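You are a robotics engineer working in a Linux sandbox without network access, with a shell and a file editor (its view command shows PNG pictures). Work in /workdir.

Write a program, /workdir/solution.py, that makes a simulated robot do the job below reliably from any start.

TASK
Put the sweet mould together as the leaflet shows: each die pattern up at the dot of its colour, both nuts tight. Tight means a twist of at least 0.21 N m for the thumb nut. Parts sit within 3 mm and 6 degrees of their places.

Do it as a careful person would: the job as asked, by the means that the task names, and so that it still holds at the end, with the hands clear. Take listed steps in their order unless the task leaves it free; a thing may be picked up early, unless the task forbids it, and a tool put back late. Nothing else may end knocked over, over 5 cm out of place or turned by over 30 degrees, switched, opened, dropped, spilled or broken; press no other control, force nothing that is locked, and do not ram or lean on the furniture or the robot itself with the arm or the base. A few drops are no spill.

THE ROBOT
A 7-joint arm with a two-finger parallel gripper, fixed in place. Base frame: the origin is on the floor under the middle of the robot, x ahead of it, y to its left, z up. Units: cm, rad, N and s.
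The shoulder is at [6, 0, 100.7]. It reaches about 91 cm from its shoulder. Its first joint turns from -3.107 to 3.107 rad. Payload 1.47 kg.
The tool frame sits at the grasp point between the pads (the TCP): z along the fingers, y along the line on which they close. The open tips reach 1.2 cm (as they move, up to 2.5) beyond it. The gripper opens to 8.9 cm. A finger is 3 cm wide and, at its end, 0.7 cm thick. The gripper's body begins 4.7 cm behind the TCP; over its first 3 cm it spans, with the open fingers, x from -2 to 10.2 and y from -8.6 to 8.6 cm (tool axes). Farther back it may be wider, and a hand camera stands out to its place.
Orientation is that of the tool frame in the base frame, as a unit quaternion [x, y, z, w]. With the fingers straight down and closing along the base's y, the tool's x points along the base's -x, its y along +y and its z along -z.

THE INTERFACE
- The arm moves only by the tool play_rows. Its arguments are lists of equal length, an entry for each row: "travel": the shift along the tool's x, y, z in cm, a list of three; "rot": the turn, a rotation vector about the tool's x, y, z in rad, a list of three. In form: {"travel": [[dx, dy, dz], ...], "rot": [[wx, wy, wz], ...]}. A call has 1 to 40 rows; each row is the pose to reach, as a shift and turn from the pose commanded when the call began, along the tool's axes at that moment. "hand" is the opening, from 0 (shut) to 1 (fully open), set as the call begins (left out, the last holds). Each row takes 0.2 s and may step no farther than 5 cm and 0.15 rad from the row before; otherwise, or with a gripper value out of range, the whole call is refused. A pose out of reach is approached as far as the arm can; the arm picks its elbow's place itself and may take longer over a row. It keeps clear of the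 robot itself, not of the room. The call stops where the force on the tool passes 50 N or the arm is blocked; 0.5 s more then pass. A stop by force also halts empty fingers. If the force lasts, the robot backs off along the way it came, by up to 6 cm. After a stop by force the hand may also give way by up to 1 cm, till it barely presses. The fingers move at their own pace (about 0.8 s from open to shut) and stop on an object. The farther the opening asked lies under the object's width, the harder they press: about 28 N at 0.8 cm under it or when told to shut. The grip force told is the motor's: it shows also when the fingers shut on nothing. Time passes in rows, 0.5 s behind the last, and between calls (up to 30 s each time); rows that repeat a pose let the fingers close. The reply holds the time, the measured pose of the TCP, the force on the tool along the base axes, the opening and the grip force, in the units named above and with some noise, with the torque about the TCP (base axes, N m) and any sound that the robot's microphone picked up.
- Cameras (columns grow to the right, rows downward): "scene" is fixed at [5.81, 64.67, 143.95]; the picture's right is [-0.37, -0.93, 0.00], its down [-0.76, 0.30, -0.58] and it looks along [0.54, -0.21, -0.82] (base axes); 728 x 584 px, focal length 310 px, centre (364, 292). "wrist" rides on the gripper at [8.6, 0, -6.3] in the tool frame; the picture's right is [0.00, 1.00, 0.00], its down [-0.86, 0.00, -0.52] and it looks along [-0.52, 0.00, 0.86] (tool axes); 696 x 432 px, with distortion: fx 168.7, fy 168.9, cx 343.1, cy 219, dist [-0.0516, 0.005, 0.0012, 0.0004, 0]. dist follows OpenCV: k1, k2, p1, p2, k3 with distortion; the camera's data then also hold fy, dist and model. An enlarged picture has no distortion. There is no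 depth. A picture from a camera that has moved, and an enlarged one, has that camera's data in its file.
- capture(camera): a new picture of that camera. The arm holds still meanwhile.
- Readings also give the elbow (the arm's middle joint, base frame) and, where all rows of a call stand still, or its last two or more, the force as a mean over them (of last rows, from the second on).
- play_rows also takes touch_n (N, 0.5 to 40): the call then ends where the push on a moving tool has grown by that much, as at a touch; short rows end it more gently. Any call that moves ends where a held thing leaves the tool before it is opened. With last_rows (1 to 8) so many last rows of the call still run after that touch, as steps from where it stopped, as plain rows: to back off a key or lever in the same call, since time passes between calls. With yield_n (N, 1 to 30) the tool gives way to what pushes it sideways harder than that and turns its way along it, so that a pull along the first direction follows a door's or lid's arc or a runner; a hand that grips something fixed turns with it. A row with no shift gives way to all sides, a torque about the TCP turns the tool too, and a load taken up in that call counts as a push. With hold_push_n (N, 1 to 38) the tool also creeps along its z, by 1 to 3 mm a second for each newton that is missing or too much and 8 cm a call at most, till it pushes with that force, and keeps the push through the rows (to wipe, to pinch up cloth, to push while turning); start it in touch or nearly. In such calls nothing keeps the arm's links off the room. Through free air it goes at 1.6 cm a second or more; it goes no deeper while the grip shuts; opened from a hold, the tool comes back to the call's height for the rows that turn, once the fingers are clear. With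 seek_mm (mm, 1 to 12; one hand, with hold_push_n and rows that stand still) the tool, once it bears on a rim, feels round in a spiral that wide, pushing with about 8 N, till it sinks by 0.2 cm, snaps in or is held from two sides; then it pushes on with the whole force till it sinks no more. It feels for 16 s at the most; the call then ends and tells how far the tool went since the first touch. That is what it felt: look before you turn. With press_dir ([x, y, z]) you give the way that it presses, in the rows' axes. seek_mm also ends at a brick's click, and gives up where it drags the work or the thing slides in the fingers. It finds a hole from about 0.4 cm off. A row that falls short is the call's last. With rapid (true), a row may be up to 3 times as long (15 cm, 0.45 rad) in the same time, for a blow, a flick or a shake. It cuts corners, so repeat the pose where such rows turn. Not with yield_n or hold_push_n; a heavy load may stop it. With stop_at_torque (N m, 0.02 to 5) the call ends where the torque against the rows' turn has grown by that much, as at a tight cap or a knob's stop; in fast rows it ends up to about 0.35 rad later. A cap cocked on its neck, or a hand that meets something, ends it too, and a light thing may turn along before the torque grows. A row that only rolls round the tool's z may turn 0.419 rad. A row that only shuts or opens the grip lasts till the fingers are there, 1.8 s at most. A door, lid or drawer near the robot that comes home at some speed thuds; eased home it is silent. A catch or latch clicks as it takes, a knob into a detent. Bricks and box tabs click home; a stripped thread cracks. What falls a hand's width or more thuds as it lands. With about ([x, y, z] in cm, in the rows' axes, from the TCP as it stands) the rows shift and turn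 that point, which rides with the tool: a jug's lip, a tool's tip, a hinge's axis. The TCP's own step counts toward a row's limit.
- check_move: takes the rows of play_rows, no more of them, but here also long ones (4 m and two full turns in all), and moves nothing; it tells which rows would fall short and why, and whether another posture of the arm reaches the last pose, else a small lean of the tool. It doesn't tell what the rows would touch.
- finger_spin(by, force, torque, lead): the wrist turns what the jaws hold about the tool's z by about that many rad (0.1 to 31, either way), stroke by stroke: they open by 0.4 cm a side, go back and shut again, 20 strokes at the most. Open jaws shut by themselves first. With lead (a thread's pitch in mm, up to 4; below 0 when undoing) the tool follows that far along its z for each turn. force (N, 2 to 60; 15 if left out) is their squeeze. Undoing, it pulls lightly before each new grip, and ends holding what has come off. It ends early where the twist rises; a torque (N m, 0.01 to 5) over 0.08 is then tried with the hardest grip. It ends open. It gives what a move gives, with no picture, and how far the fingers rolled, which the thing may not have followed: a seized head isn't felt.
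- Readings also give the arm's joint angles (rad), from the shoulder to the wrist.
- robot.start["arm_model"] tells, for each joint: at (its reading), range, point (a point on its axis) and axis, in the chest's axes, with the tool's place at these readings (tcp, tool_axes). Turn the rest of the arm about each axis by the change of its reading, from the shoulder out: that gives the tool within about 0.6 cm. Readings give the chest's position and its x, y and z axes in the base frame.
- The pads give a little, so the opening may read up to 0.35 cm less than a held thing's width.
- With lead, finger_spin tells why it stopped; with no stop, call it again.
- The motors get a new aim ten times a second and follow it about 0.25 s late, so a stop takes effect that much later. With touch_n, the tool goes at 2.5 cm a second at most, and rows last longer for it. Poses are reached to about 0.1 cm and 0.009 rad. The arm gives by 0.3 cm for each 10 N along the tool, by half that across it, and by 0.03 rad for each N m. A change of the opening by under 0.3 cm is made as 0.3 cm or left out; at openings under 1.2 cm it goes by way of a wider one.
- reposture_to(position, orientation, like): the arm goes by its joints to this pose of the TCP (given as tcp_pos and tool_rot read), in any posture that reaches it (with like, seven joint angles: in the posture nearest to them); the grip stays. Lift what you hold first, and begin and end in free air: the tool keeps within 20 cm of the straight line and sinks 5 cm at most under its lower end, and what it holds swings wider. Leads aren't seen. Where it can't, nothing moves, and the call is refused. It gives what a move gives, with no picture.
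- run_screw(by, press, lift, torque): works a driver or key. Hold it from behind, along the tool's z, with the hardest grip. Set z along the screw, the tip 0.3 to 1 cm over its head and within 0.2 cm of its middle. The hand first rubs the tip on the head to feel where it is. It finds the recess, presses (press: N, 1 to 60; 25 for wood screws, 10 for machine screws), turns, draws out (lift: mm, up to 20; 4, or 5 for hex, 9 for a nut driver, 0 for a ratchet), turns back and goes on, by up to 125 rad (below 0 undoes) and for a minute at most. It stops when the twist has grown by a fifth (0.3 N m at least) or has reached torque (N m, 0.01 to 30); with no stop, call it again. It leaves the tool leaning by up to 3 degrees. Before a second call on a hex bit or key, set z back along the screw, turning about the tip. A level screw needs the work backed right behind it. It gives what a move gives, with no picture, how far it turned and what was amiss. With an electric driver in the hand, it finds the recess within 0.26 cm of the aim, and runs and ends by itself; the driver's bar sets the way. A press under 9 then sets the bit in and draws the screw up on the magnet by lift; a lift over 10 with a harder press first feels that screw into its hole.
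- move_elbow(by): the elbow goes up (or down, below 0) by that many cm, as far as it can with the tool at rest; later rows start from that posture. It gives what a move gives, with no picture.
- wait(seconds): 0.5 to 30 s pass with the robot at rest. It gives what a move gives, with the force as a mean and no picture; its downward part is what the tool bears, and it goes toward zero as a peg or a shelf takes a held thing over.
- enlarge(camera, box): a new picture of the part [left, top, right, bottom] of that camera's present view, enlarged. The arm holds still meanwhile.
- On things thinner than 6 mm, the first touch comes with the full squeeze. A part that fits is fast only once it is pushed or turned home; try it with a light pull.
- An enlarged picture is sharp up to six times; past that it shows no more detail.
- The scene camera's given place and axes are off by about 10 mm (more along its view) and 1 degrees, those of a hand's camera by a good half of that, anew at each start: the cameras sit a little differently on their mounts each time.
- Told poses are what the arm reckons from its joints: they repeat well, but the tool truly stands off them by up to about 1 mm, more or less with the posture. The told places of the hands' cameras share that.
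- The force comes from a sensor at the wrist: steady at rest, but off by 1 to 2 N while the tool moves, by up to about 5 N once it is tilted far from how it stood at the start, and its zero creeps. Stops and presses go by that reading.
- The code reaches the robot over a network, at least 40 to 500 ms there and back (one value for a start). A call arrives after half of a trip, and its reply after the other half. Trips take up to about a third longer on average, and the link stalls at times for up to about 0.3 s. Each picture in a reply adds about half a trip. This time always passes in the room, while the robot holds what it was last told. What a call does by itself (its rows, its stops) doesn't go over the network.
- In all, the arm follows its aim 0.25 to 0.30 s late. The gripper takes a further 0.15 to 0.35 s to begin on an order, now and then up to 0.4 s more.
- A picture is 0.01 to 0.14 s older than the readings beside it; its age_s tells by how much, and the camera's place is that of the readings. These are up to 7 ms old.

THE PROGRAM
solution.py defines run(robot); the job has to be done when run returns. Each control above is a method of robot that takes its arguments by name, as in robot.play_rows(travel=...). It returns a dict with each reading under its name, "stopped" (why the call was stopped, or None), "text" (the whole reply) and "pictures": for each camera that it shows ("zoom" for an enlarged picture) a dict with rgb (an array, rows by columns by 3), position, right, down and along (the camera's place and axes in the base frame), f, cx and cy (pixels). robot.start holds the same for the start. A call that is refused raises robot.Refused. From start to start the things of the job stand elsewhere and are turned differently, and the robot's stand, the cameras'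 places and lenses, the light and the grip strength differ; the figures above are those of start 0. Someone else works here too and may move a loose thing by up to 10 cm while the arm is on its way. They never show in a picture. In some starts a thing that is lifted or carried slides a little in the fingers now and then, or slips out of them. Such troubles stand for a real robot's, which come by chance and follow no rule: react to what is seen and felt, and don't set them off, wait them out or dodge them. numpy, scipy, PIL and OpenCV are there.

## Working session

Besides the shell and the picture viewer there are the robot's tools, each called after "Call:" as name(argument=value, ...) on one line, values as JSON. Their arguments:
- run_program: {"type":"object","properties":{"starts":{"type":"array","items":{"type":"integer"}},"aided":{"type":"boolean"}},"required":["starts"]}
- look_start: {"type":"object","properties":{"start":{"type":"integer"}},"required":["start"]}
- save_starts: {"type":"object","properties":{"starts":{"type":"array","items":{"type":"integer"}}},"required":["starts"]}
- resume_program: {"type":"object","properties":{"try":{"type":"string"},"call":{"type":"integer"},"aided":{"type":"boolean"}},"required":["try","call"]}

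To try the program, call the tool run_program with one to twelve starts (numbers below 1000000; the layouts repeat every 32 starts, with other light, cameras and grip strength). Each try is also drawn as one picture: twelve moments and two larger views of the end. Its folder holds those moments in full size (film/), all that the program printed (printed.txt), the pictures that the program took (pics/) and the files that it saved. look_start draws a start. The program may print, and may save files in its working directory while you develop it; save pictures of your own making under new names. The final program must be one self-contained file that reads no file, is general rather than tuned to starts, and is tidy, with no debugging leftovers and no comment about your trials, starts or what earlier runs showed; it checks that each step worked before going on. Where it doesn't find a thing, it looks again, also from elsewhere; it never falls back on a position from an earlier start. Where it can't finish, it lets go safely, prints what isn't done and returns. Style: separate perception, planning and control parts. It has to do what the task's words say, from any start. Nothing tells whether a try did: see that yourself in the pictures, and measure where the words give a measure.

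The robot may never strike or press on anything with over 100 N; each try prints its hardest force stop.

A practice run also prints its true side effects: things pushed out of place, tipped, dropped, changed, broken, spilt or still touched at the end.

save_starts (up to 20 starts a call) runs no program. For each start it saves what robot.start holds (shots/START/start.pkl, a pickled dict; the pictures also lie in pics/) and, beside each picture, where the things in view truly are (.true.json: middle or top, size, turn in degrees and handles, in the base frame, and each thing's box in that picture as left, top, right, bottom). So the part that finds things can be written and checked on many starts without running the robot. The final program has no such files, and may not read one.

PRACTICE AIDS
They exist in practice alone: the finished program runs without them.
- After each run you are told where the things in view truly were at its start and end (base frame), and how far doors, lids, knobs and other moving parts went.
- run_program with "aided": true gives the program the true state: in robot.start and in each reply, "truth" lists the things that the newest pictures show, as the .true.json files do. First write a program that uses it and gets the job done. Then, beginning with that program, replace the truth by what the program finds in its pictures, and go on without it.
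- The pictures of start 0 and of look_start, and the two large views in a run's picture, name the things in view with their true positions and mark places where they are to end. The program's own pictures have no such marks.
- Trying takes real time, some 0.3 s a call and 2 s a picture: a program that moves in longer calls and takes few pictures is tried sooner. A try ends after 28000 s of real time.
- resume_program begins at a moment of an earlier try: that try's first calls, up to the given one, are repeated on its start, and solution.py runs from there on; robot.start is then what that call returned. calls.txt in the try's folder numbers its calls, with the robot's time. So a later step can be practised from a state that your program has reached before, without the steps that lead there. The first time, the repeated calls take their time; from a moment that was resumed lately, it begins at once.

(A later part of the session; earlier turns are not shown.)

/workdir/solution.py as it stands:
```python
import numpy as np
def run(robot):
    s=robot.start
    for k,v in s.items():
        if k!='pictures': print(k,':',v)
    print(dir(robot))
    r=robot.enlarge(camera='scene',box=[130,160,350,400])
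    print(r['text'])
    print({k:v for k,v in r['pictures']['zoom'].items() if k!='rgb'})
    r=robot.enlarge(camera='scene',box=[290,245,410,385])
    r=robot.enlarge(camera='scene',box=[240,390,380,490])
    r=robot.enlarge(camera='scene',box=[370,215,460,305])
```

View /workdir/tmp/m0.png

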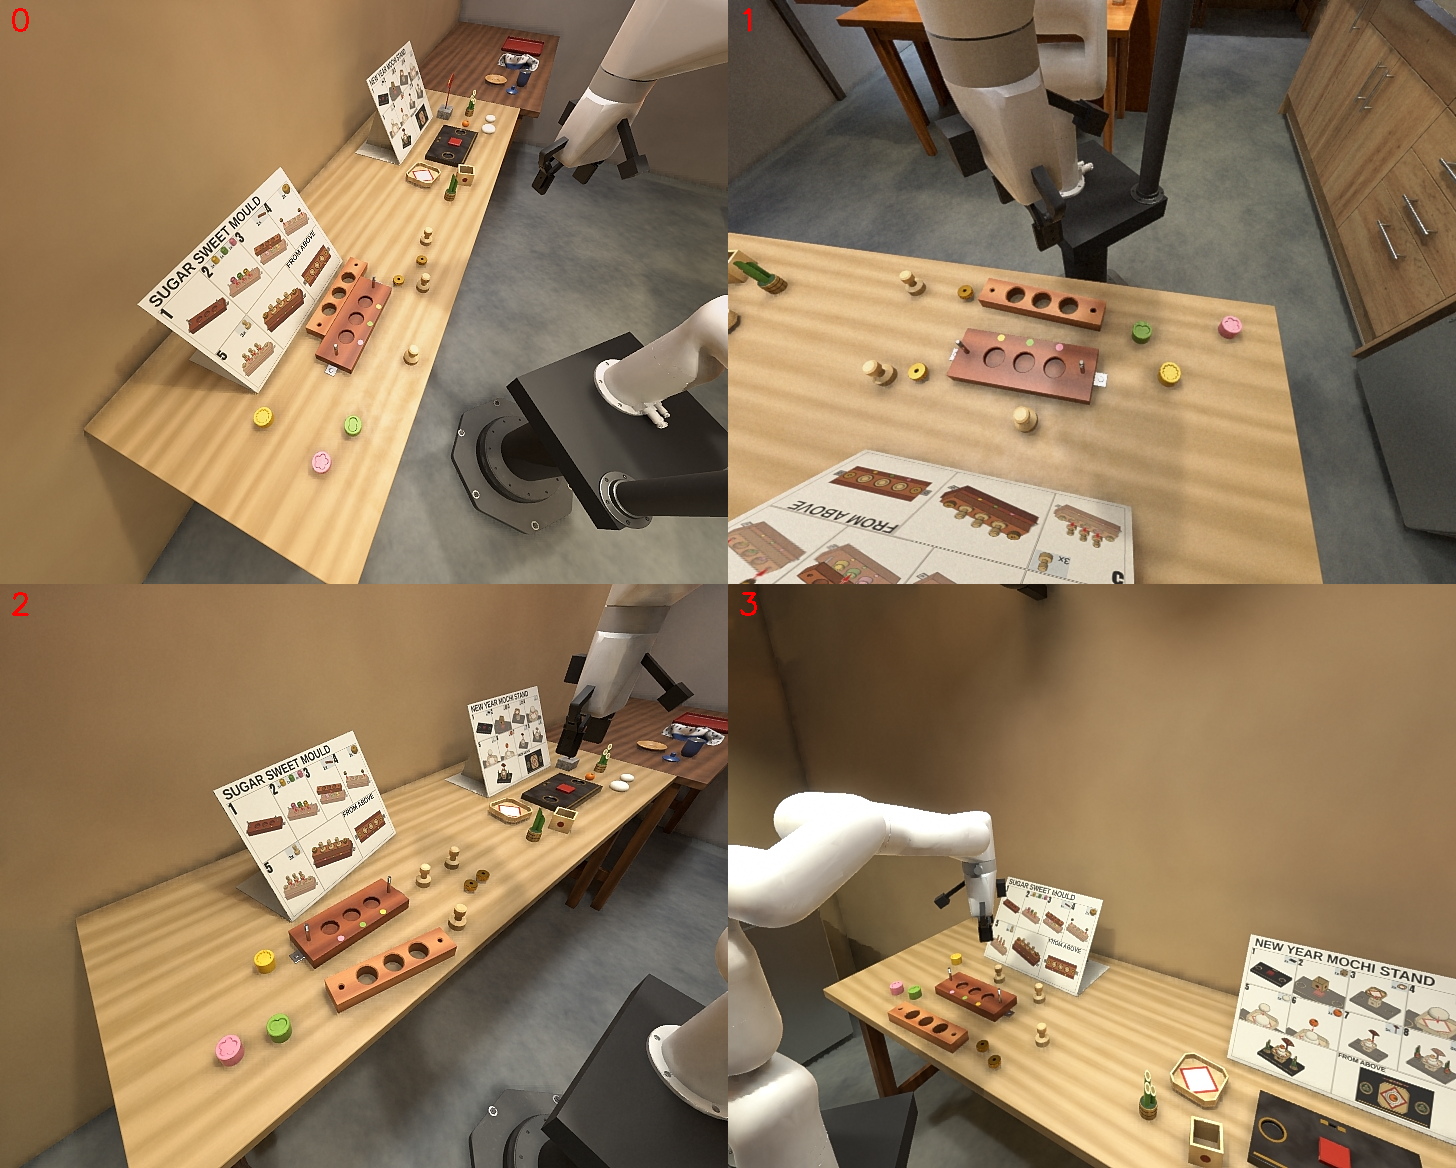

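View /workdir/tmp/m1.png

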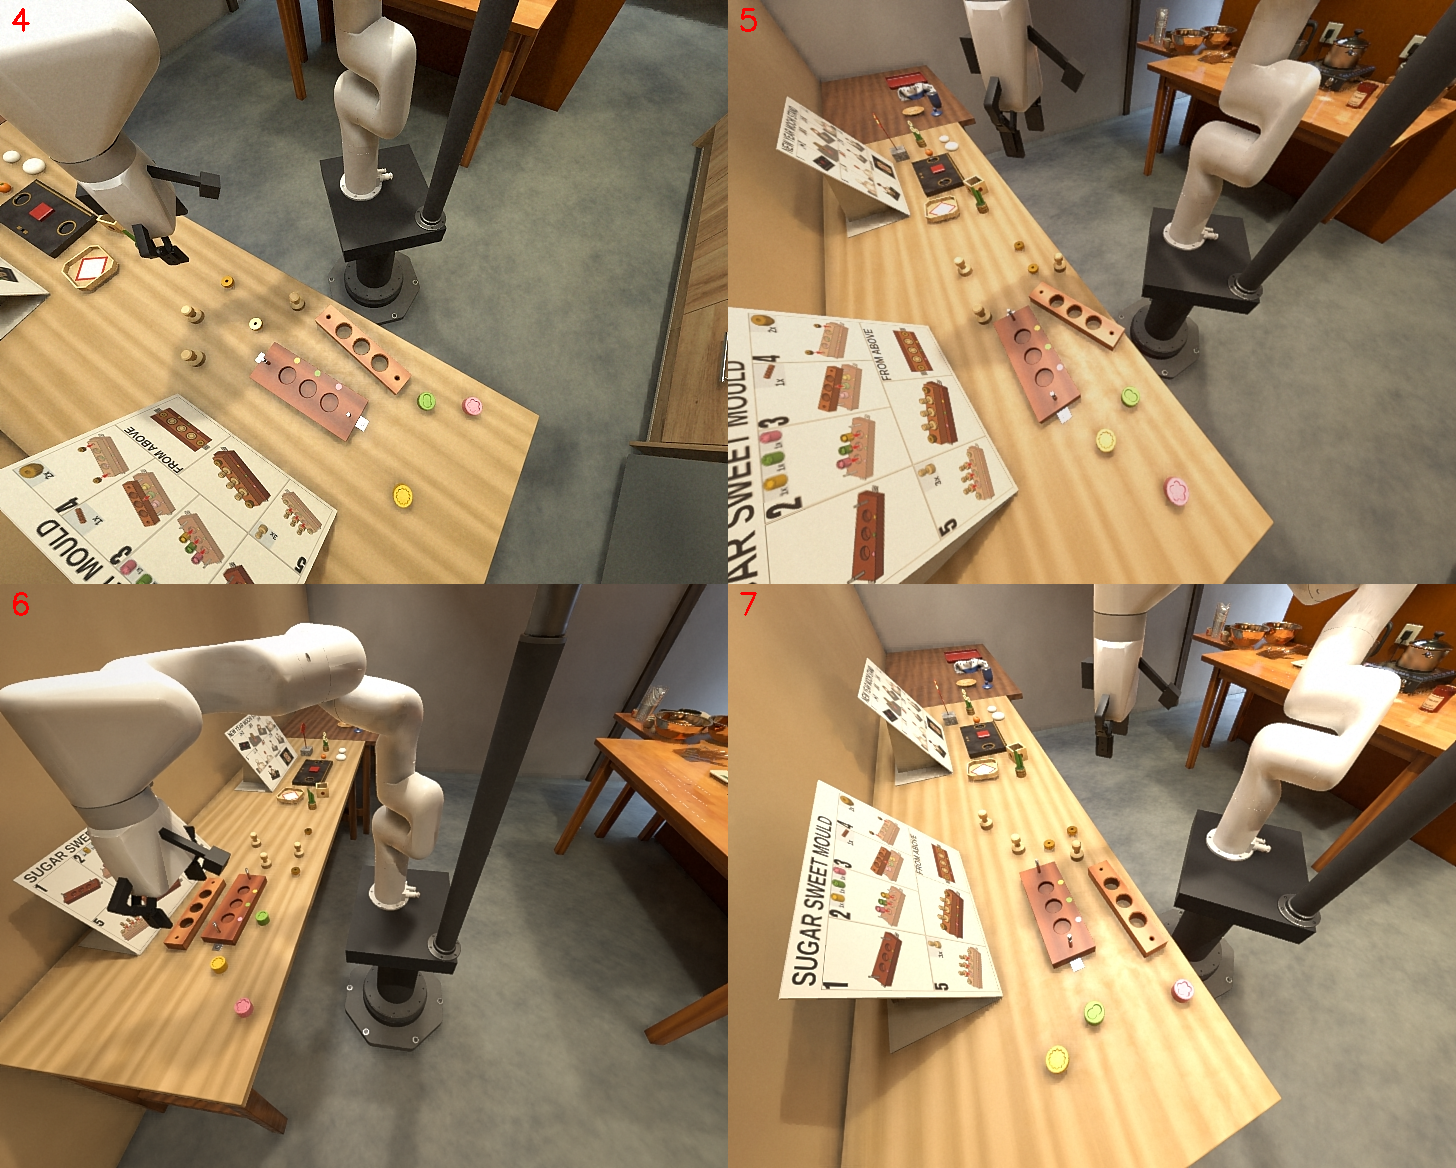

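View /workdir/tmp/m2.png

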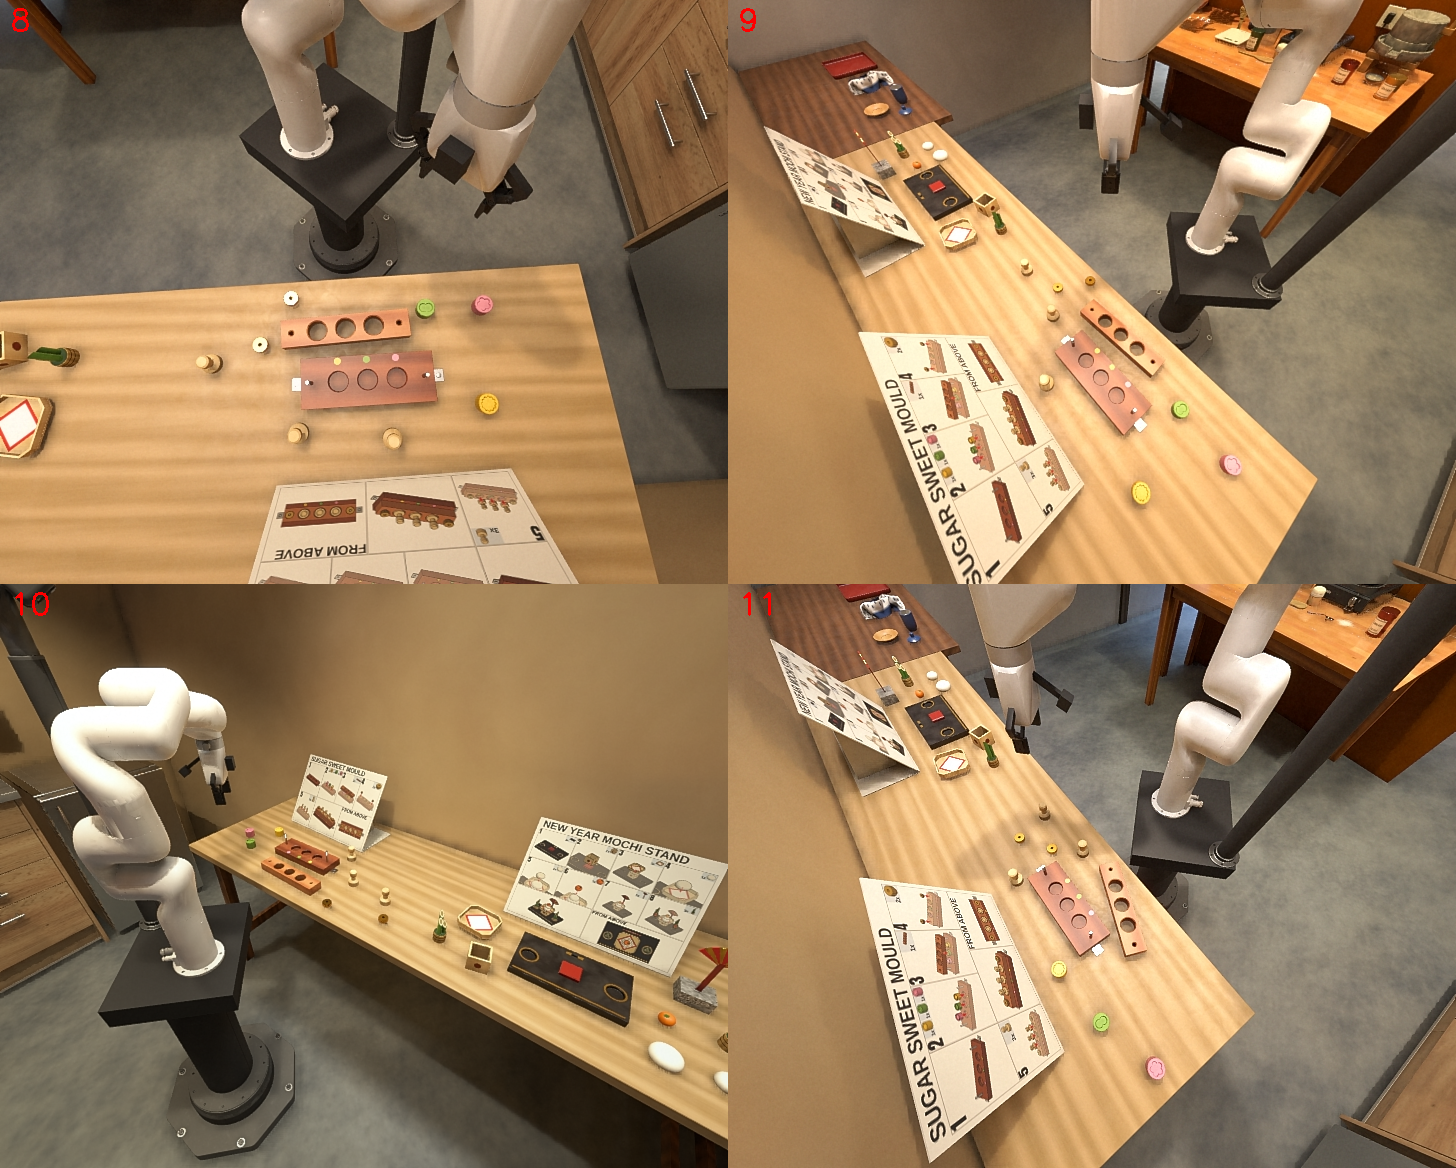

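View /workdir/tmp/m3.png

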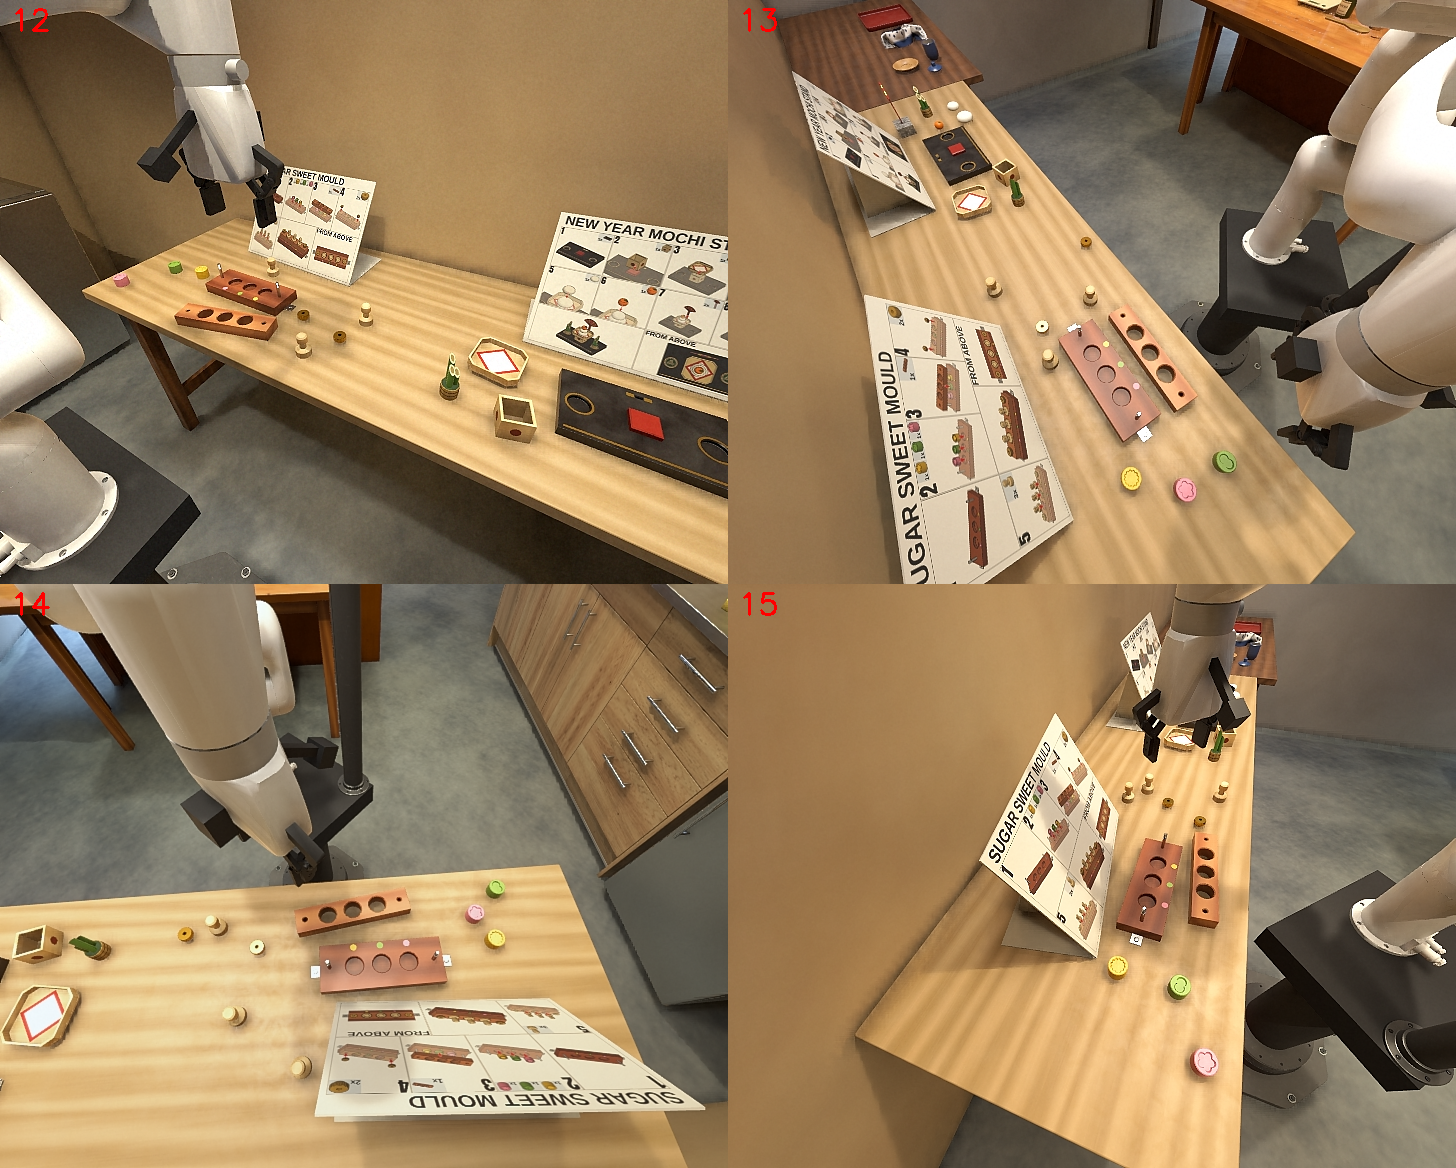

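```bash
cd /workdir; cat > tmp/lib0.py <<'E'
import numpy as np, time
from scipy.spatial.transform import Rotation as Rot
def down(psi):
    return Rot.from_euler('z',psi).as_matrix() @ np.diag([-1.,1,-1])
class A:
    def __init__(s,robot):
        s.r=robot; s.last=robot.start
    def up(s,r):
        if 'tcp_pos' in r: s.last=r
        return r
    @property
    def p(s): return np.array(s.last['tcp_pos'],float)
    @property
    def R(s): return Rot.from_quat(s.last['tool_rot']).as_matrix()
    def go(s,p,R,step=4.0,hold=0,**kw):
        d=s.R.T@(np.array(p)-s.p); w=Rot.from_matrix(s.R.T@R).as_rotvec()
        n=max(1,int(np.ceil(max(np.linalg.norm(d)/step,np.linalg.norm(w)/0.14))))
        f=[(i+1)/n for i in range(n)]+[1]*hold
        return s.up(s.r.play_rows(travel=[(d*x).tolist() for x in f],rot=[(w*x).tolist() for x in f],**kw))
    def err(s,p,R): return np.round(s.p-p,3), np.round(Rot.from_matrix(s.R@R.T).as_rotvec(),4)
E
cat tmp/lib0.py > solution.py; cat >> solution.py <<'E'
def run(robot):
    a=A(robot)
    B=np.array([45.,47.])
    psi=np.radians(-45)
    t=time.time()
    def look(p,R,zoom=None):
        r=a.go(p,R); print('move',a.err(p,R),r['t'],r['joint angles'],list(r.get('pictures',{})),time.time()-t)
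        r=a.go(p,R); print('  again',a.err(p,R),r['t'])
        r=a.go(p,R); print('  again',a.err(p,R),r['t'])
        r=robot.capture(camera='wrist'); print(list(r),r['text'][:300],time.time()-t)
        for z in zoom or []:
            r=robot.enlarge(camera='wrist',box=z); print(r['text'],{k:v for k,v in r['pictures']['zoom'].items() if k!='rgb'},r['pictures']['zoom']['rgb'].shape)
    r=a.go([40,42,108],down(psi)); print(r['text'])
    look([45,47,100],down(psi),[[200,20,500,220]])
    look([45,47,88],down(psi),[[170,20,520,260],[280,100,400,175]])
    for h in (0.7,0.42,0.0):
        r=a.go(a.p,a.R,hold=5,hand=h); print(r['text'])
        robot.capture(camera='wrist')
    r=a.go(a.p,a.R,hold=5,hand=1)
    look([45,47,100],down(psi))
    look([45,47,100],down(np.radians(30)))
    robot.enlarge(camera='wrist',box=[230,150,460,300])
    print(robot.check_move(travel=[[0,0,0]],rot=[[0,0,-1.5]]))
    print(robot.check_move(travel=[[0,0,0]],rot=[[0,0,1.5]]))
    print(robot.check_move(travel=[[-50,0,0]],rot=[[0,0,0]]))
E
```

```text
(no output)
```

Call:
run_program(starts=[0], aided=true)

```text
start 0: the program ran to its end; ended at 32 s after 31 calls; force stops 0; side effects: none; picture: runs/003_start0/film.png
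truly, at the start (base frame, cm): pink die middle [15.1, 68.2, 75.4], turned 107.0 degrees; green die middle [19.3, 60.4, 75.4], turned 157.0 degrees; yellow die middle [27.2, 77.0, 75.4], turned 145.0 degrees; mould plate middle [50.9, 53.1, 75.5], turned -45.0 degrees; wooden pusher middle [28.9, 42.5, 76.8], turned 39.0 degrees; wooden pusher middle [46.5, 30.4, 76.8], turned 79.0 degrees; wooden pusher middle [62.0, 21.6, 76.8], turned 124.0 degrees; thumb nut middle [50.5, 36.0, 74.9], turned -123.0 degrees; thumb nut middle [54.9, 26.7, 74.9], turned 144.0 degrees
truly, at the end (base frame, cm): pink die middle [15.1, 68.2, 75.4], turned 107.0 degrees; green die middle [19.3, 60.4, 75.4], turned 157.0 degrees; yellow die middle [27.2, 77.0, 75.4], turned 145.0 degrees; mould plate middle [50.9, 53.1, 75.5], turned -45.0 degrees; wooden pusher middle [28.9, 42.5, 76.8], turned 39.0 degrees; wooden pusher middle [46.5, 30.4, 76.8], turned 79.0 degrees; wooden pusher middle [62.0, 21.6, 76.8], turned 124.0 degrees; thumb nut middle [50.5, 36.0, 74.9], turned -123.0 degrees; thumb nut middle [54.9, 26.7, 74.9], turned 144.0 degrees; mould leaflet middle [54.7, 69.7, 87.3], turned -44.0 degrees
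: [74.0, 77.0]}, {'name': 'wooden pusher', 'centre': [28.9, 42.5, 76.8], 'size': [3.6, 3.6, 5.5], 'yaw': 39.0, 'tilt': 0, 'foot_top_z': [74.0, 79.5]}, {'name': 'wooden pusher', 'centre': [46.5, 30.4, 76.8], 'size': [3.6, 3.6, 5.5], 'yaw': 79.0, 'tilt': 0, 'foot_top_z': [74.0, 79.5]}, {'name': 'wooden pusher', 'centre': [62.0, 21.6, 76.8], 'size': [3.6, 3.6, 5.5], 'yaw': 124.0, 'tilt': 0, 'foot_top_z': [74.0, 79.5]}, {'name': 'thumb nut', 'centre': [50.5, 36.0, 74.9], 'size': [3.0, 3.0, 1.8], 'yaw': -123.0, 'tilt': 0, 'foot_top_z': [74.0, 75.8]}, {'name': 'thumb nut', 'centre': [54.9, 26.7, 74.9], 'size': [3.0, 3.0, 1.8], 'yaw': 144.0, 'tilt': 0, 'foot_top_z': [74.0, 75.8]}, {'name': 'mould leaflet', 'centre': [54.7, 69.7, 87.3], 'size': [42.0, 19.3, 26.5], 'yaw': -44.0, 'tilt': 0, 'foot_top_z': [74.0, 100.5]}], 'pictures': {}}
{'stopped': None, 'text': 'would fall short: row 1 (row 1: the arm is stretched; short by 42.7 cm and 0.0 rad; no clear posture reaches the last pose from here)', 'would fall short': 'row 1 (row 1: the arm is stretched; short by 42.7 cm and 0.0 rad; no clear posture reaches the last pose from here)', 'truth': [{'name': 'pink die', 'centre': [15.1, 68.2, 75.4], 'size': [3.6, 3.6, 2.8], 'yaw': 107.0, 'tilt': 0, 'foot_top_z': [74.0, 76.8]}, {'name': 'green die', 'centre': [19.3, 60.4, 75.4], 'size': [3.6, 3.6, 2.8], 'yaw': 157.0, 'tilt': 0, 'foot_top_z': [74.0, 76.8]}, {'name': 'yellow die', 'centre': [27.2, 77.0, 75.4], 'size': [3.6, 3.6, 2.8], 'yaw': 145.0, 'tilt': 0, 'foot_top_z': [74.0, 76.8]}, {'name': 'mould plate', 'centre': [50.9, 53.1, 75.5], 'size': [25.0, 5.4, 3.0], 'yaw': -45.0, 'tilt': 0, 'foot_top_z': [74.0, 77.0]}, {'name': 'wooden pusher', 'centre': [28.9, 42.5, 76.8], 'size': [3.6, 3.6, 5.5], 'yaw': 39.0, 'tilt': 0, 'foot_top_z': [74.0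, 79.5]}, {'name': 'wooden pusher', 'centre': [46.5, 30.4, 76.8], 'size': [3.6, 3.6, 5.5], 'yaw': 79.0, 'tilt': 0, 'foot_top_z': [74.0, 79.5]}, {'name': 'wooden pusher', 'centre': [62.0, 21.6, 76.8], 'size': [3.6, 3.6, 5.5], 'yaw': 124.0, 'tilt': 0, 'foot_top_z': [74.0, 79.5]}, {'name': 'thumb nut', 'centre': [50.5, 36.0, 74.9], 'size': [3.0, 3.0, 1.8], 'yaw': -123.0, 'tilt': 0, 'foot_top_z': [74.0, 75.8]}, {'name': 'thumb nut', 'centre': [54.9, 26.7, 74.9], 'size': [3.0, 3.0, 1.8], 'yaw': 144.0, 'tilt': 0, 'foot_top_z': [74.0, 75.8]}, {'name': 'mould leaflet', 'centre': [54.7, 69.7, 87.3], 'size': [42.0, 19.3, 26.5], 'yaw': -44.0, 'tilt': 0, 'foot_top_z': [74.0, 100.5]}], 'pictures': {}}
```

```bash
cd /workdir; d=$(ls -d runs/* | tail -1); echo $d; cat $d/printed.txt | cut -c1-600; ls $d/pics | grep png | tr '\n' ' '
```

```text
runs/003_start0
t: 2.3
tcp_pos: [39.98, 42.03, 108.03]
tool_rot: [0.383, 0.924, 0.0, 0.0]
ft_force: [-0.3, -0.6, 0.2]
wrist_torque: [0.08, -0.04, -0.01]
width: 8.88
finger_force: 0.0
joint angles: [1.559, 0.307, -0.824, 1.429, 0.223, 1.501, -1.614]
elbow: [10.01, 12.19, 127.6]
joints allow a turn about the tool's z of: [5.061, -1.396]
chest position: [-0.0, -0.01, 100.69]
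chest axes: [[1.0, 0.0001, 0.0], [-0.0001, 1.0, 0.0002], [0.0, -0.0002, 1.0]]
move (array([-0.01, -0.01,  0.13]), array([0.0026, 0.0011, 0.004 ])) 4.3 [1.386, 0.595, -0.759, 1.276, 0.401, 1.421, -1.702] [] 1.949779987335205
  again (array([-0.01, -0.03, -0.13]), array([ 0.0026,  0.0011, -0.005 ])) 6.0
  again (array([ 0.01,  0.  , -0.01]), array([-0.0066,  0.0049,  0.0032])) 6.9
['stopped', 'text', 'taken', 'truth', 'pictures'] taken 4.0415191650390625
1.93 times; it has an f, cx and cy of its own {'position': array([ 39.  ,  53.06, 106.27]), 'right': array([ 0.7044,  0.7098, -0.0079]), 'down': array([ 0.61  , -0.5996,  0.5181]), 'along': array([ 0.3631, -0.3697, -0.8553]), 'f': 326.1, 'cx': 332.7, 'cy': 432.1, 'age_s': 0.031} (434, 696, 3)
move (array([0.09, 0.04, 0.04]), array([ 0.004, -0.006, -0.005])) 8.8 [1.415, 0.672, -0.717, 1.52, 0.469, 1.119, -1.751] [] 5.212877988815308
  again (array([0.  , 0.04, 0.01]), array([-0.0041, -0.0048,  0.004 ])) 9.7
  again (array([0.01, 0.01, 0.  ]), array([-0.0011,  0.0026,  0.004 ])) 10.6
['stopped', 'text', 'taken', 'truth', 'pictures'] taken 6.904124736785889
1.61 times; it has an f, cx and cy of its own {'position': array([39.03, 52.98, 94.31]), 'right': array([ 0.7038,  0.7103, -0.0054]), 'down': array([ 0.611 , -0.6016,  0.5146]), 'along': array([ 0.3624, -0.3655, -0.8575]), 'f': 272.4, 'cx': 344.9, 'cy': 364.5, 'age_s': 0.023} (434, 696, 3)
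5.48 times; it has an f, cx and cy of its own {'position': array([39.03, 52.98, 94.31]), 'right': array([ 0.7038,  0.7103, -0.0053]), 'down': array([ 0.611 , -0.6017,  0.5145]), 'along': array([ 0.3623, -0.3654, -0.8575]), 'f': 924.8, 'cx': 366.2, 'cy': 676.1, 'age_s': 0.029} (434, 696, 3)
t: 13.7
tcp_pos: [45.05, 46.98, 88.0]
tool_rot: [0.381, 0.925, -0.001, -0.001]
ft_force: [-0.1, -0.2, -0.1]
mean force: [0.12, -0.19, -0.06]
wrist_torque: [0.02, 0.0, 0.0]
width: 6.2
finger_force: 0.0
joint angles: [1.405, 0.677, -0.71, 1.51, 0.469, 1.134, -1.758]
elbow: [12.89, 20.6, 121.1]
joints allow a turn about the tool's z of: [5.061, -1.396]
chest position: [-0.0, -0.0, 100.69]
chest axes: [[1.0, 0.0, 0.0], [0.0, 1.0, 0.0], [0.0, 0.0, 1.0]]
t: 16.5
tcp_pos: [45.04, 46.99, 87.9]
tool_rot: [0.381, 0.925, -0.001, -0.001]
ft_force: [0.0, 0.0, -0.1]
mean force: [0.09, -0.08, 0.0]
wrist_torque: [-0.01, 0.0, 0.0]
width: 3.69
finger_force: 0.0
joint angles: [1.405, 0.677, -0.71, 1.511, 0.469, 1.133, -1.758]
elbow: [12.9, 20.6, 121.0]
joints allow a turn about the tool's z of: [5.061, -1.396]
chest position: [-0.0, -0.0, 100.69]
chest axes: [[1.0, 0.0, 0.0], [0.0, 1.0, 0.0], [0.0, 0.0, 1.0]]
t: 19.0
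tcp_pos: [45.04, 46.99, 87.9]
tool_rot: [0.381, 0.925, -0.001, -0.001]
ft_force: [0.0, -0.1, -0.2]
mean force: [0.1, -0.07, -0.02]
wrist_torque: [0.01, 0.01, 0.0]
width: 0.0
finger_force: 22.6
joint angles: [1.405, 0.677, -0.71, 1.511, 0.469, 1.133, -1.758]
elbow: [12.9, 20.6, 121.0]
joints allow a turn about the tool's z of: [5.061, -1.396]
chest position: [-0.0, -0.0, 100.69]
chest axes: [[1.0, 0.0, 0.0], [0.0, 1.0, 0.0], [0.0, 0.0, 1.0]]
move (array([ 0.03, -0.11, -0.02]), array([ 0.0034,  0.0029, -0.005 ])) 23.7 [1.377, 0.588, -0.747, 1.285, 0.396, 1.414, -1.693] [] 14.837834596633911
  again (array([-0.04,  0.09,  0.04]), array([ 0.0022, -0.0052,  0.0058])) 24.6
  again (array([ 0.02, -0.06,  0.03]), array([-0.004,  0.006, -0.005])) 25.6
['stopped', 'text', 'taken', 'truth', 'pictures'] taken 16.29889988899231
move (array([-0.05,  0.04, -0.04]), array([0.0019, 0.0005, 0.0028])) 28.5 [1.255, 0.541, -0.545, 1.285, 0.276, 1.388, -2.944] [] 17.37483525276184
  again (array([ 0.09, -0.03,  0.08]), array([0.0019, 0.0005, 0.0003])) 29.4
  again (array([-0.02,  0.03, -0.03]), array([ 0.0024, -0.0014,  0.0022])) 30.3
['stopped', 'text', 'taken', 'truth', 'pictures'] taken 18.934488773345947
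{'stopped': None, 'text': 'would fall short: row 1 (row 1: joint 7 at its end (1 is at the shoulder); short by 0.0 cm and 0.646 rad; another posture of the arm reaches the last pose)', 'would fall short': 'row 1 (row 1: joint 7 at its end (1 is at the shoulder); short by 0.0 cm and 0.646 rad; another posture of the arm reaches the last pose)', 'truth': [{'name': 'pink die', 'centre': [15.1, 68.2, 75.4], 'size': [3.6, 3.6, 2.8], 'yaw': 107.0, 'tilt': 0, 'foot_top_z': [74.0, 76.8]}, {'name': 'green die', 'centre': [19.3, 60.4, 75.4], 'size': [3.6, 3.6, 2.8], 'yaw': 157.0, 'tilt': 0, 'foot_top_z'
{'stopped': None, 'text': 'every row is in reach', 'every row is in reach': '', 'truth': [{'name': 'pink die', 'centre': [15.1, 68.2, 75.4], 'size': [3.6, 3.6, 2.8], 'yaw': 107.0, 'tilt': 0, 'foot_top_z': [74.0, 76.8]}, {'name': 'green die', 'centre': [19.3, 60.4, 75.4], 'size': [3.6, 3.6, 2.8], 'yaw': 157.0, 'tilt': 0, 'foot_top_z': [74.0, 76.8]}, {'name': 'yellow die', 'centre': [27.2, 77.0, 75.4], 'size': [3.6, 3.6, 2.8], 'yaw': 145.0, 'tilt': 0, 'foot_top_z': [74.0, 76.8]}, {'name': 'mould plate', 'centre': [50.9, 53.1, 75.5], 'size': [25.0, 5.4, 3.0], 'yaw': -45.0, 'tilt': 0, 'foot_top_z'
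{'stopped': None, 'text': 'would fall short: row 1 (row 1: the arm is stretched; short by 42.7 cm and 0.0 rad; no clear posture reaches the last pose from here)', 'would fall short': 'row 1 (row 1: the arm is stretched; short by 42.7 cm and 0.0 rad; no clear posture reaches the last pose from here)', 'truth': [{'name': 'pink die', 'centre': [15.1, 68.2, 75.4], 'size': [3.6, 3.6, 2.8], 'yaw': 107.0, 'tilt': 0, 'foot_top_z': [74.0, 76.8]}, {'name': 'green die', 'centre': [19.3, 60.4, 75.4], 'size': [3.6, 3.6, 2.8], 'yaw': 157.0, 'tilt': 0, 'foot_top_z': [74.0, 76.8]}, {'name': 'yellow die', 'cen
000_scene.png 000_wrist.png 006_wrist.png 007_zoom.png 011_wrist.png 012_zoom.png 014_zoom.png 016_wrist.png 019_wrist.png 021_wrist.png 027_wrist.png 032_wrist.png 033_zoom.png 
```

```bash
cd /workdir; cat > tmp/mt.py <<'E'
import sys,cv2,numpy as np
# usage: mt.py out cols scale files...
out,cols,sc=sys.argv[1],int(sys.argv[2]),float(sys.argv[3])
ims=[]
for f in sys.argv[4:]:
    im=cv2.imread(f); im=cv2.resize(im,None,fx=sc,fy=sc,interpolation=cv2.INTER_AREA)
    cv2.putText(im,f.split('/')[-1][:-4],(5,15),0,0.5,(0,0,255),1); ims.append(im)
h=max(i.shape[0] for i in ims); w=max(i.shape[1] for i in ims)
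rows=(len(ims)+cols-1)//cols
M=np.zeros((rows*h,cols*w,3),np.uint8)
for k,i in enumerate(ims): M[k//cols*h:k//cols*h+i.shape[0],k%cols*w:k%cols*w+i.shape[1]]=i
cv2.imwrite(out,M)
E
d=runs/003_start0/pics; python3 tmp/mt.py tmp/a.png 2 1 $d/006_wrist.png $d/007_zoom.png $d/011_wrist.png $d/012_zoom.png $d/014_zoom.png $d/033_zoom.png; python3 tmp/mt.py tmp/b.png 2 0.8 $d/016_wrist.png $d/019_wrist.png $d/021_wrist.png $d/032_wrist.png
```

```text
(no output)
```

View /workdir/tmp/a.png

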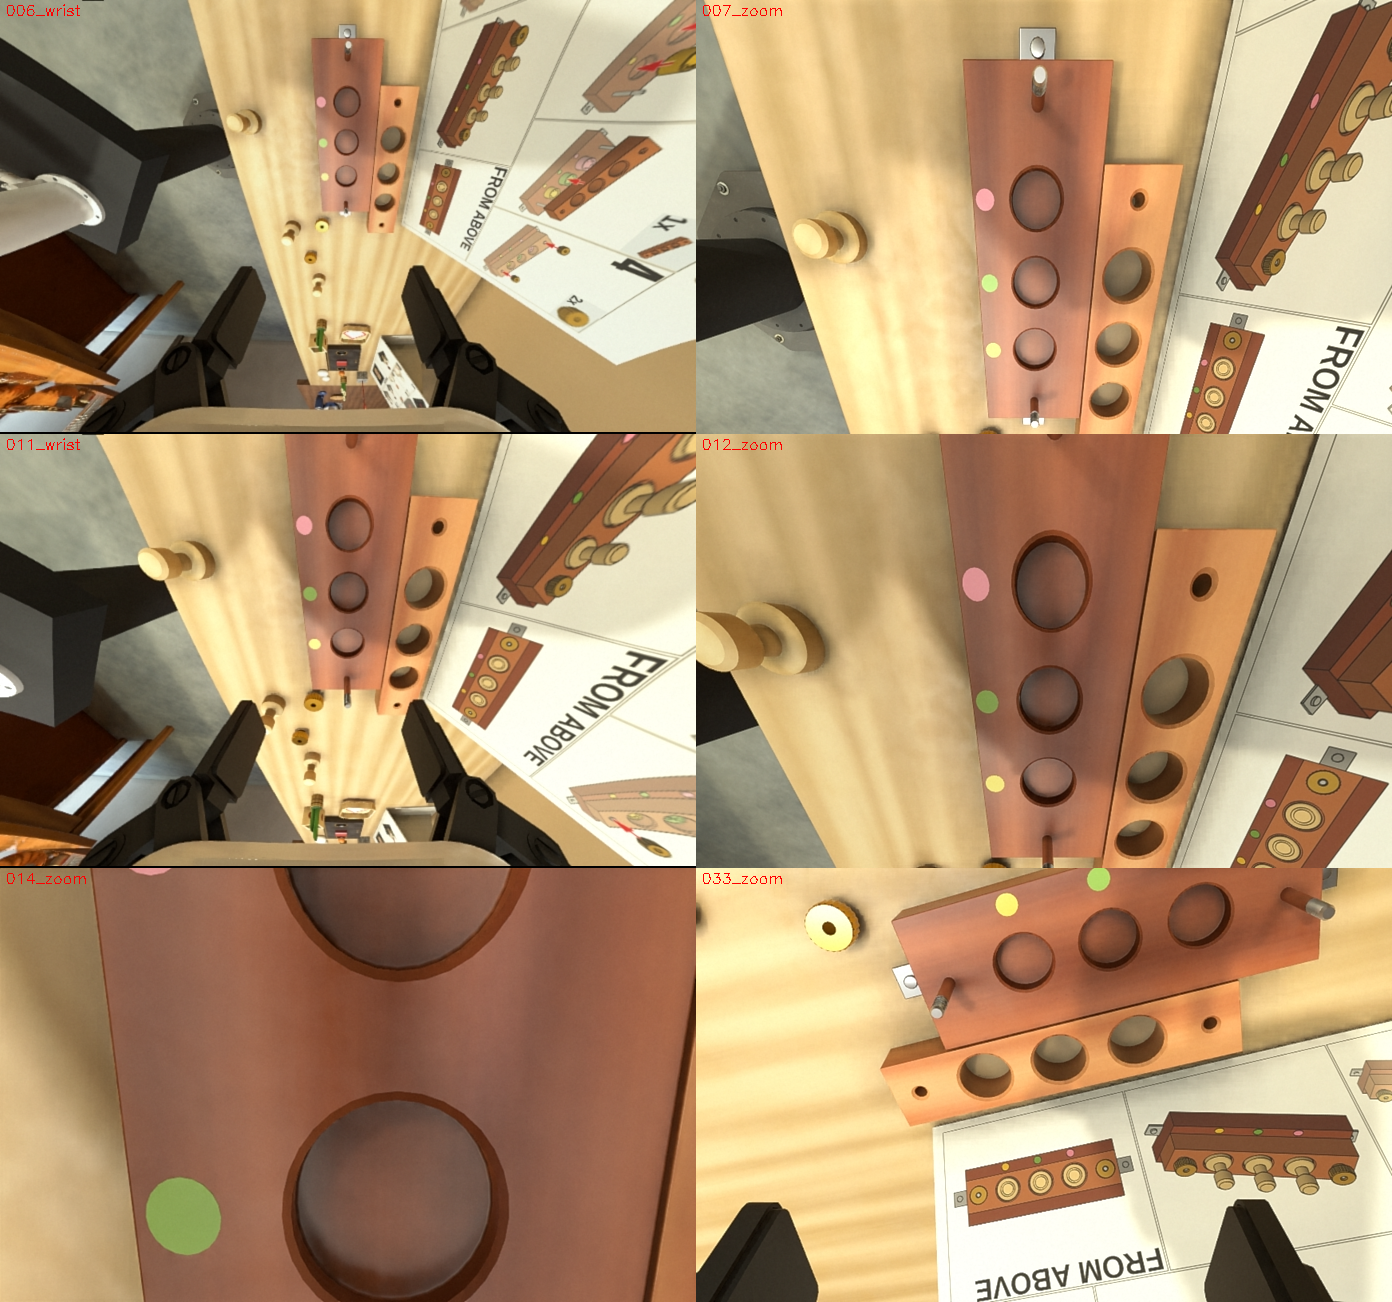

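View /workdir/tmp/b.png

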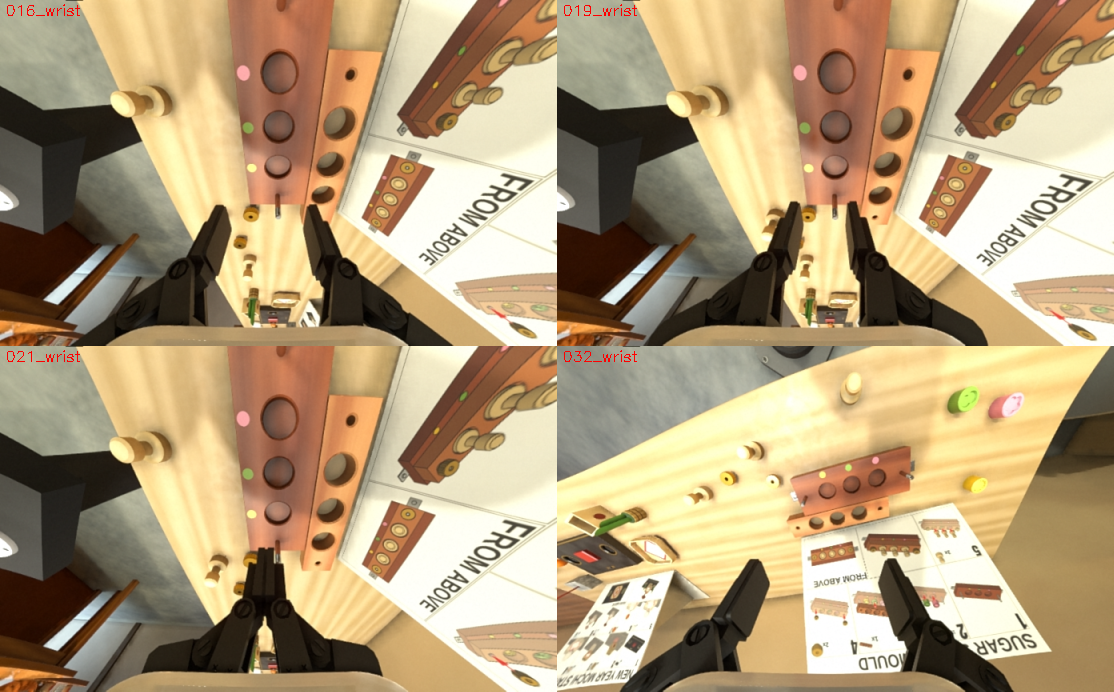

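```bash
cd /workdir; cat > tmp/lib0.py <<'E'
import numpy as np, time, pickle
from scipy.spatial.transform import Rotation as Rot
np.set_printoptions(precision=3,suppress=True,linewidth=150)
LOG=open('log.txt','w')
def log(*a): print(*a,file=LOG,flush=True)
def down(psi):
    return Rot.from_euler('z',psi).as_matrix() @ np.diag([-1.,1,-1])
class A:
    def __init__(s,robot):
        s.r=robot; s.last=robot.start; s.cp=s.p; s.cR=s.R; s.w=robot.start['pictures']['wrist'] if 'wrist' in robot.start['pictures'] else None
        s.shots=[]
    def up(s,r):
        if 'tcp_pos' in r: s.last=r
        return r
    def sync(s): s.cp=s.p; s.cR=s.R
    @property
    def p(s): return np.array(s.last['tcp_pos'],float)
    @property
    def R(s): return Rot.from_quat(s.last['tool_rot']).as_matrix()
    def go(s,p,R=None,step=4.0,hold=0,**kw):
        R=s.cR if R is None else R
        d=s.cR.T@(np.array(p)-s.cp); w=Rot.from_matrix(s.cR.T@R).as_rotvec()
        n=max(1,int(np.ceil(max(np.linalg.norm(d)/step,np.linalg.norm(w)/0.14))))
        f=[(i+1)/n for i in range(n)]+[1]*hold
        r=s.up(s.r.play_rows(travel=[(d*x).tolist() for x in f],rot=[(w*x).tolist() for x in f],**kw))
        s.cp=np.array(p,float); s.cR=R
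        if r['stopped']: log('stopped',r['stopped']); s.sync()
        return r
    def err(s): return np.round(s.p-s.cp,3), np.round(Rot.from_matrix(s.R@s.cR.T).as_rotvec(),4)
    def zoom(s,P,rad,tag=''):
        # enlarge on ball round P
        c=s.p+s.R@np.array([8.55,0,-6.33]); ax=s.R@np.array([[0,1,0],[-.857,0,-.5153],[-.5153,0,.857]]).T
        P=np.array(P,float)
        pts=np.array([P+rad*np.array(d) for d in [(1,0,0),(-1,0,0),(0,1,0),(0,-1,0),(.7,.7,0),(.7,-.7,0),(-.7,.7,0),(-.7,-.7,0),(0,0,.5),(0,0,-.5)]])
        q=(pts-c)@ax; x=q[:,:2]/q[:,2:]; r2=(x**2).sum(1,keepdims=True)
        uv=x*(1-.0516*r2+.005*r2**2)*168.7+[343.1,219]
        lo=np.maximum(uv.min(0),0); hi=np.minimum(uv.max(0),[696,432])
        r=s.r.enlarge(camera='wrist',box=[int(lo[0]),int(lo[1]),int(hi[0]),int(hi[1])])
        z=dict(r['pictures']['zoom']); z['tag']=tag; z['tcp']=s.p; z['R']=s.R; s.shots.append(z); log(tag,r['text'],z['rgb'].shape,z['f'])
        return z
    def save(s): pickle.dump(s.shots,open('shots.pkl','wb'))
E
cat tmp/lib0.py > solution.py; cat >> solution.py <<'E'
def run(robot):
    a=A(robot)
    B=np.array([39.,41.,76]); PL=np.array([29.9,31.6,77])
    def mv(p,psi,tilt=0,**k):
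        R=down(np.radians(psi))@Rot.from_rotvec([0,np.radians(tilt),0]).as_matrix()
        r=a.go(p,R,**k); log('mv',p,psi,a.err(),r['t'],r['joint angles'],r.get("joints allow a turn about the tool's z of"))
    def both(t):
        a.zoom(B,16,'base'+t); a.zoom(PL,14,'plate'+t)
    mv([35,36,100],-45); both('1')
    for i in range(3): mv([35,36,100],-45)
    for i in range(3): mv([35,36,100],-45,hold=3)
    for i in range(4): mv([35,36+0.05*(i+1),100],-45)
    for i in range(4): mv([35,36+0.2*(i+2),100],-45,hold=2)
    for i in range(4): mv([35,36+1*(i+2),100],-45,hold=2)
    mv([33,34,95],-135); both('2')
    mv([36,36,95],-225); both('3')
    mv([38,40,92],-135,20); both('4')
    mv([28,28,92],-90,-15); both('5')
    mv([28,30,92],-10,0); both('6')
    a.zoom([35.5,44.5,76],5,'pocket'); a.zoom([31.5,48.5,78],4,'stud'); a.zoom([46.5,33.5,78],4,'stud')
    # nut and pusher
    for psi,p in [(-10,[38,20,86]),(-100,[41.5,24,84]),(-190,[41.5,19.5,86])]:
        mv(p,psi); a.zoom([41.5,19.5,75],3,'nut'); a.zoom([49.8,11.8,77],5,'pusher')
    mv([50,14,88],-100);a.zoom([49.8,11.8,77],5,'pusher')
    mv([41.5,19.5,95],-100)
    for psi,p in [(-100,[18,52,88]),(-10,[15,50,86]),(-160,[19,52,86])]:
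        mv([p[0],p[1],95],psi);mv(p,psi); a.zoom([17.8,47.9,75.4],3.5,'green'); a.zoom([19.1,56.8,75.4],3.5,'yellow')
    mv([25,45,100],-60)
    mv([46,46,100],30,-25)
    a.zoom([57,59,87],22,'leaf')
    for b in ([210,130,350,220],[330,130,470,220],[210,200,350,290],[330,200,470,290]):
        robot.enlarge(camera='wrist',box=b)
    a.save()
E
```

```text
(no output)
```

Call:
run_program(starts=[1])

```text
start 1: the program ran to its end; ended at 85 s after 70 calls; force stops 0; side effects: none; picture: runs/004_start1/film.png
truly, at the start (base frame, cm): pink die middle [3.6, 56.7, 75.4], turned 26.0 degrees; green die middle [17.8, 47.9, 75.4], turned 139.0 degrees; yellow die middle [19.1, 56.8, 75.4], turned -150.0 degrees; mould plate middle [29.9, 31.6, 75.5], turned -49.0 degrees; wooden pusher middle [43.0, 49.0, 76.8], turned 16.0 degrees; wooden pusher middle [60.2, 27.7, 76.8], turned 120.0 degrees; wooden pusher middle [49.8, 11.8, 76.8], turned 123.0 degrees; thumb nut middle [41.5, 19.5, 74.9], turned -1.0 degrees; thumb nut middle [55.0, 30.8, 74.9], turned 52.0 degrees; mould leaflet middle [57.9, 59.8, 87.3], turned -45.0 degrees
truly, at the end (base frame, cm): pink die middle [3.6, 56.7, 75.4], turned 26.0 degrees; green die middle [17.8, 47.9, 75.4], turned 139.0 degrees; yellow die middle [19.1, 56.8, 75.4], turned -150.0 degrees; mould plate middle [29.9, 31.6, 75.5], turned -49.0 degrees; wooden pusher middle [43.0, 49.0, 76.8], turned 16.0 degrees; wooden pusher middle [60.2, 27.7, 76.8], turned 120.0 degrees; thumb nut middle [55.0, 30.8, 74.9], turned 52.0 degrees; mould leaflet middle [57.9, 59.8, 87.3], turned -45.0 degrees
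```

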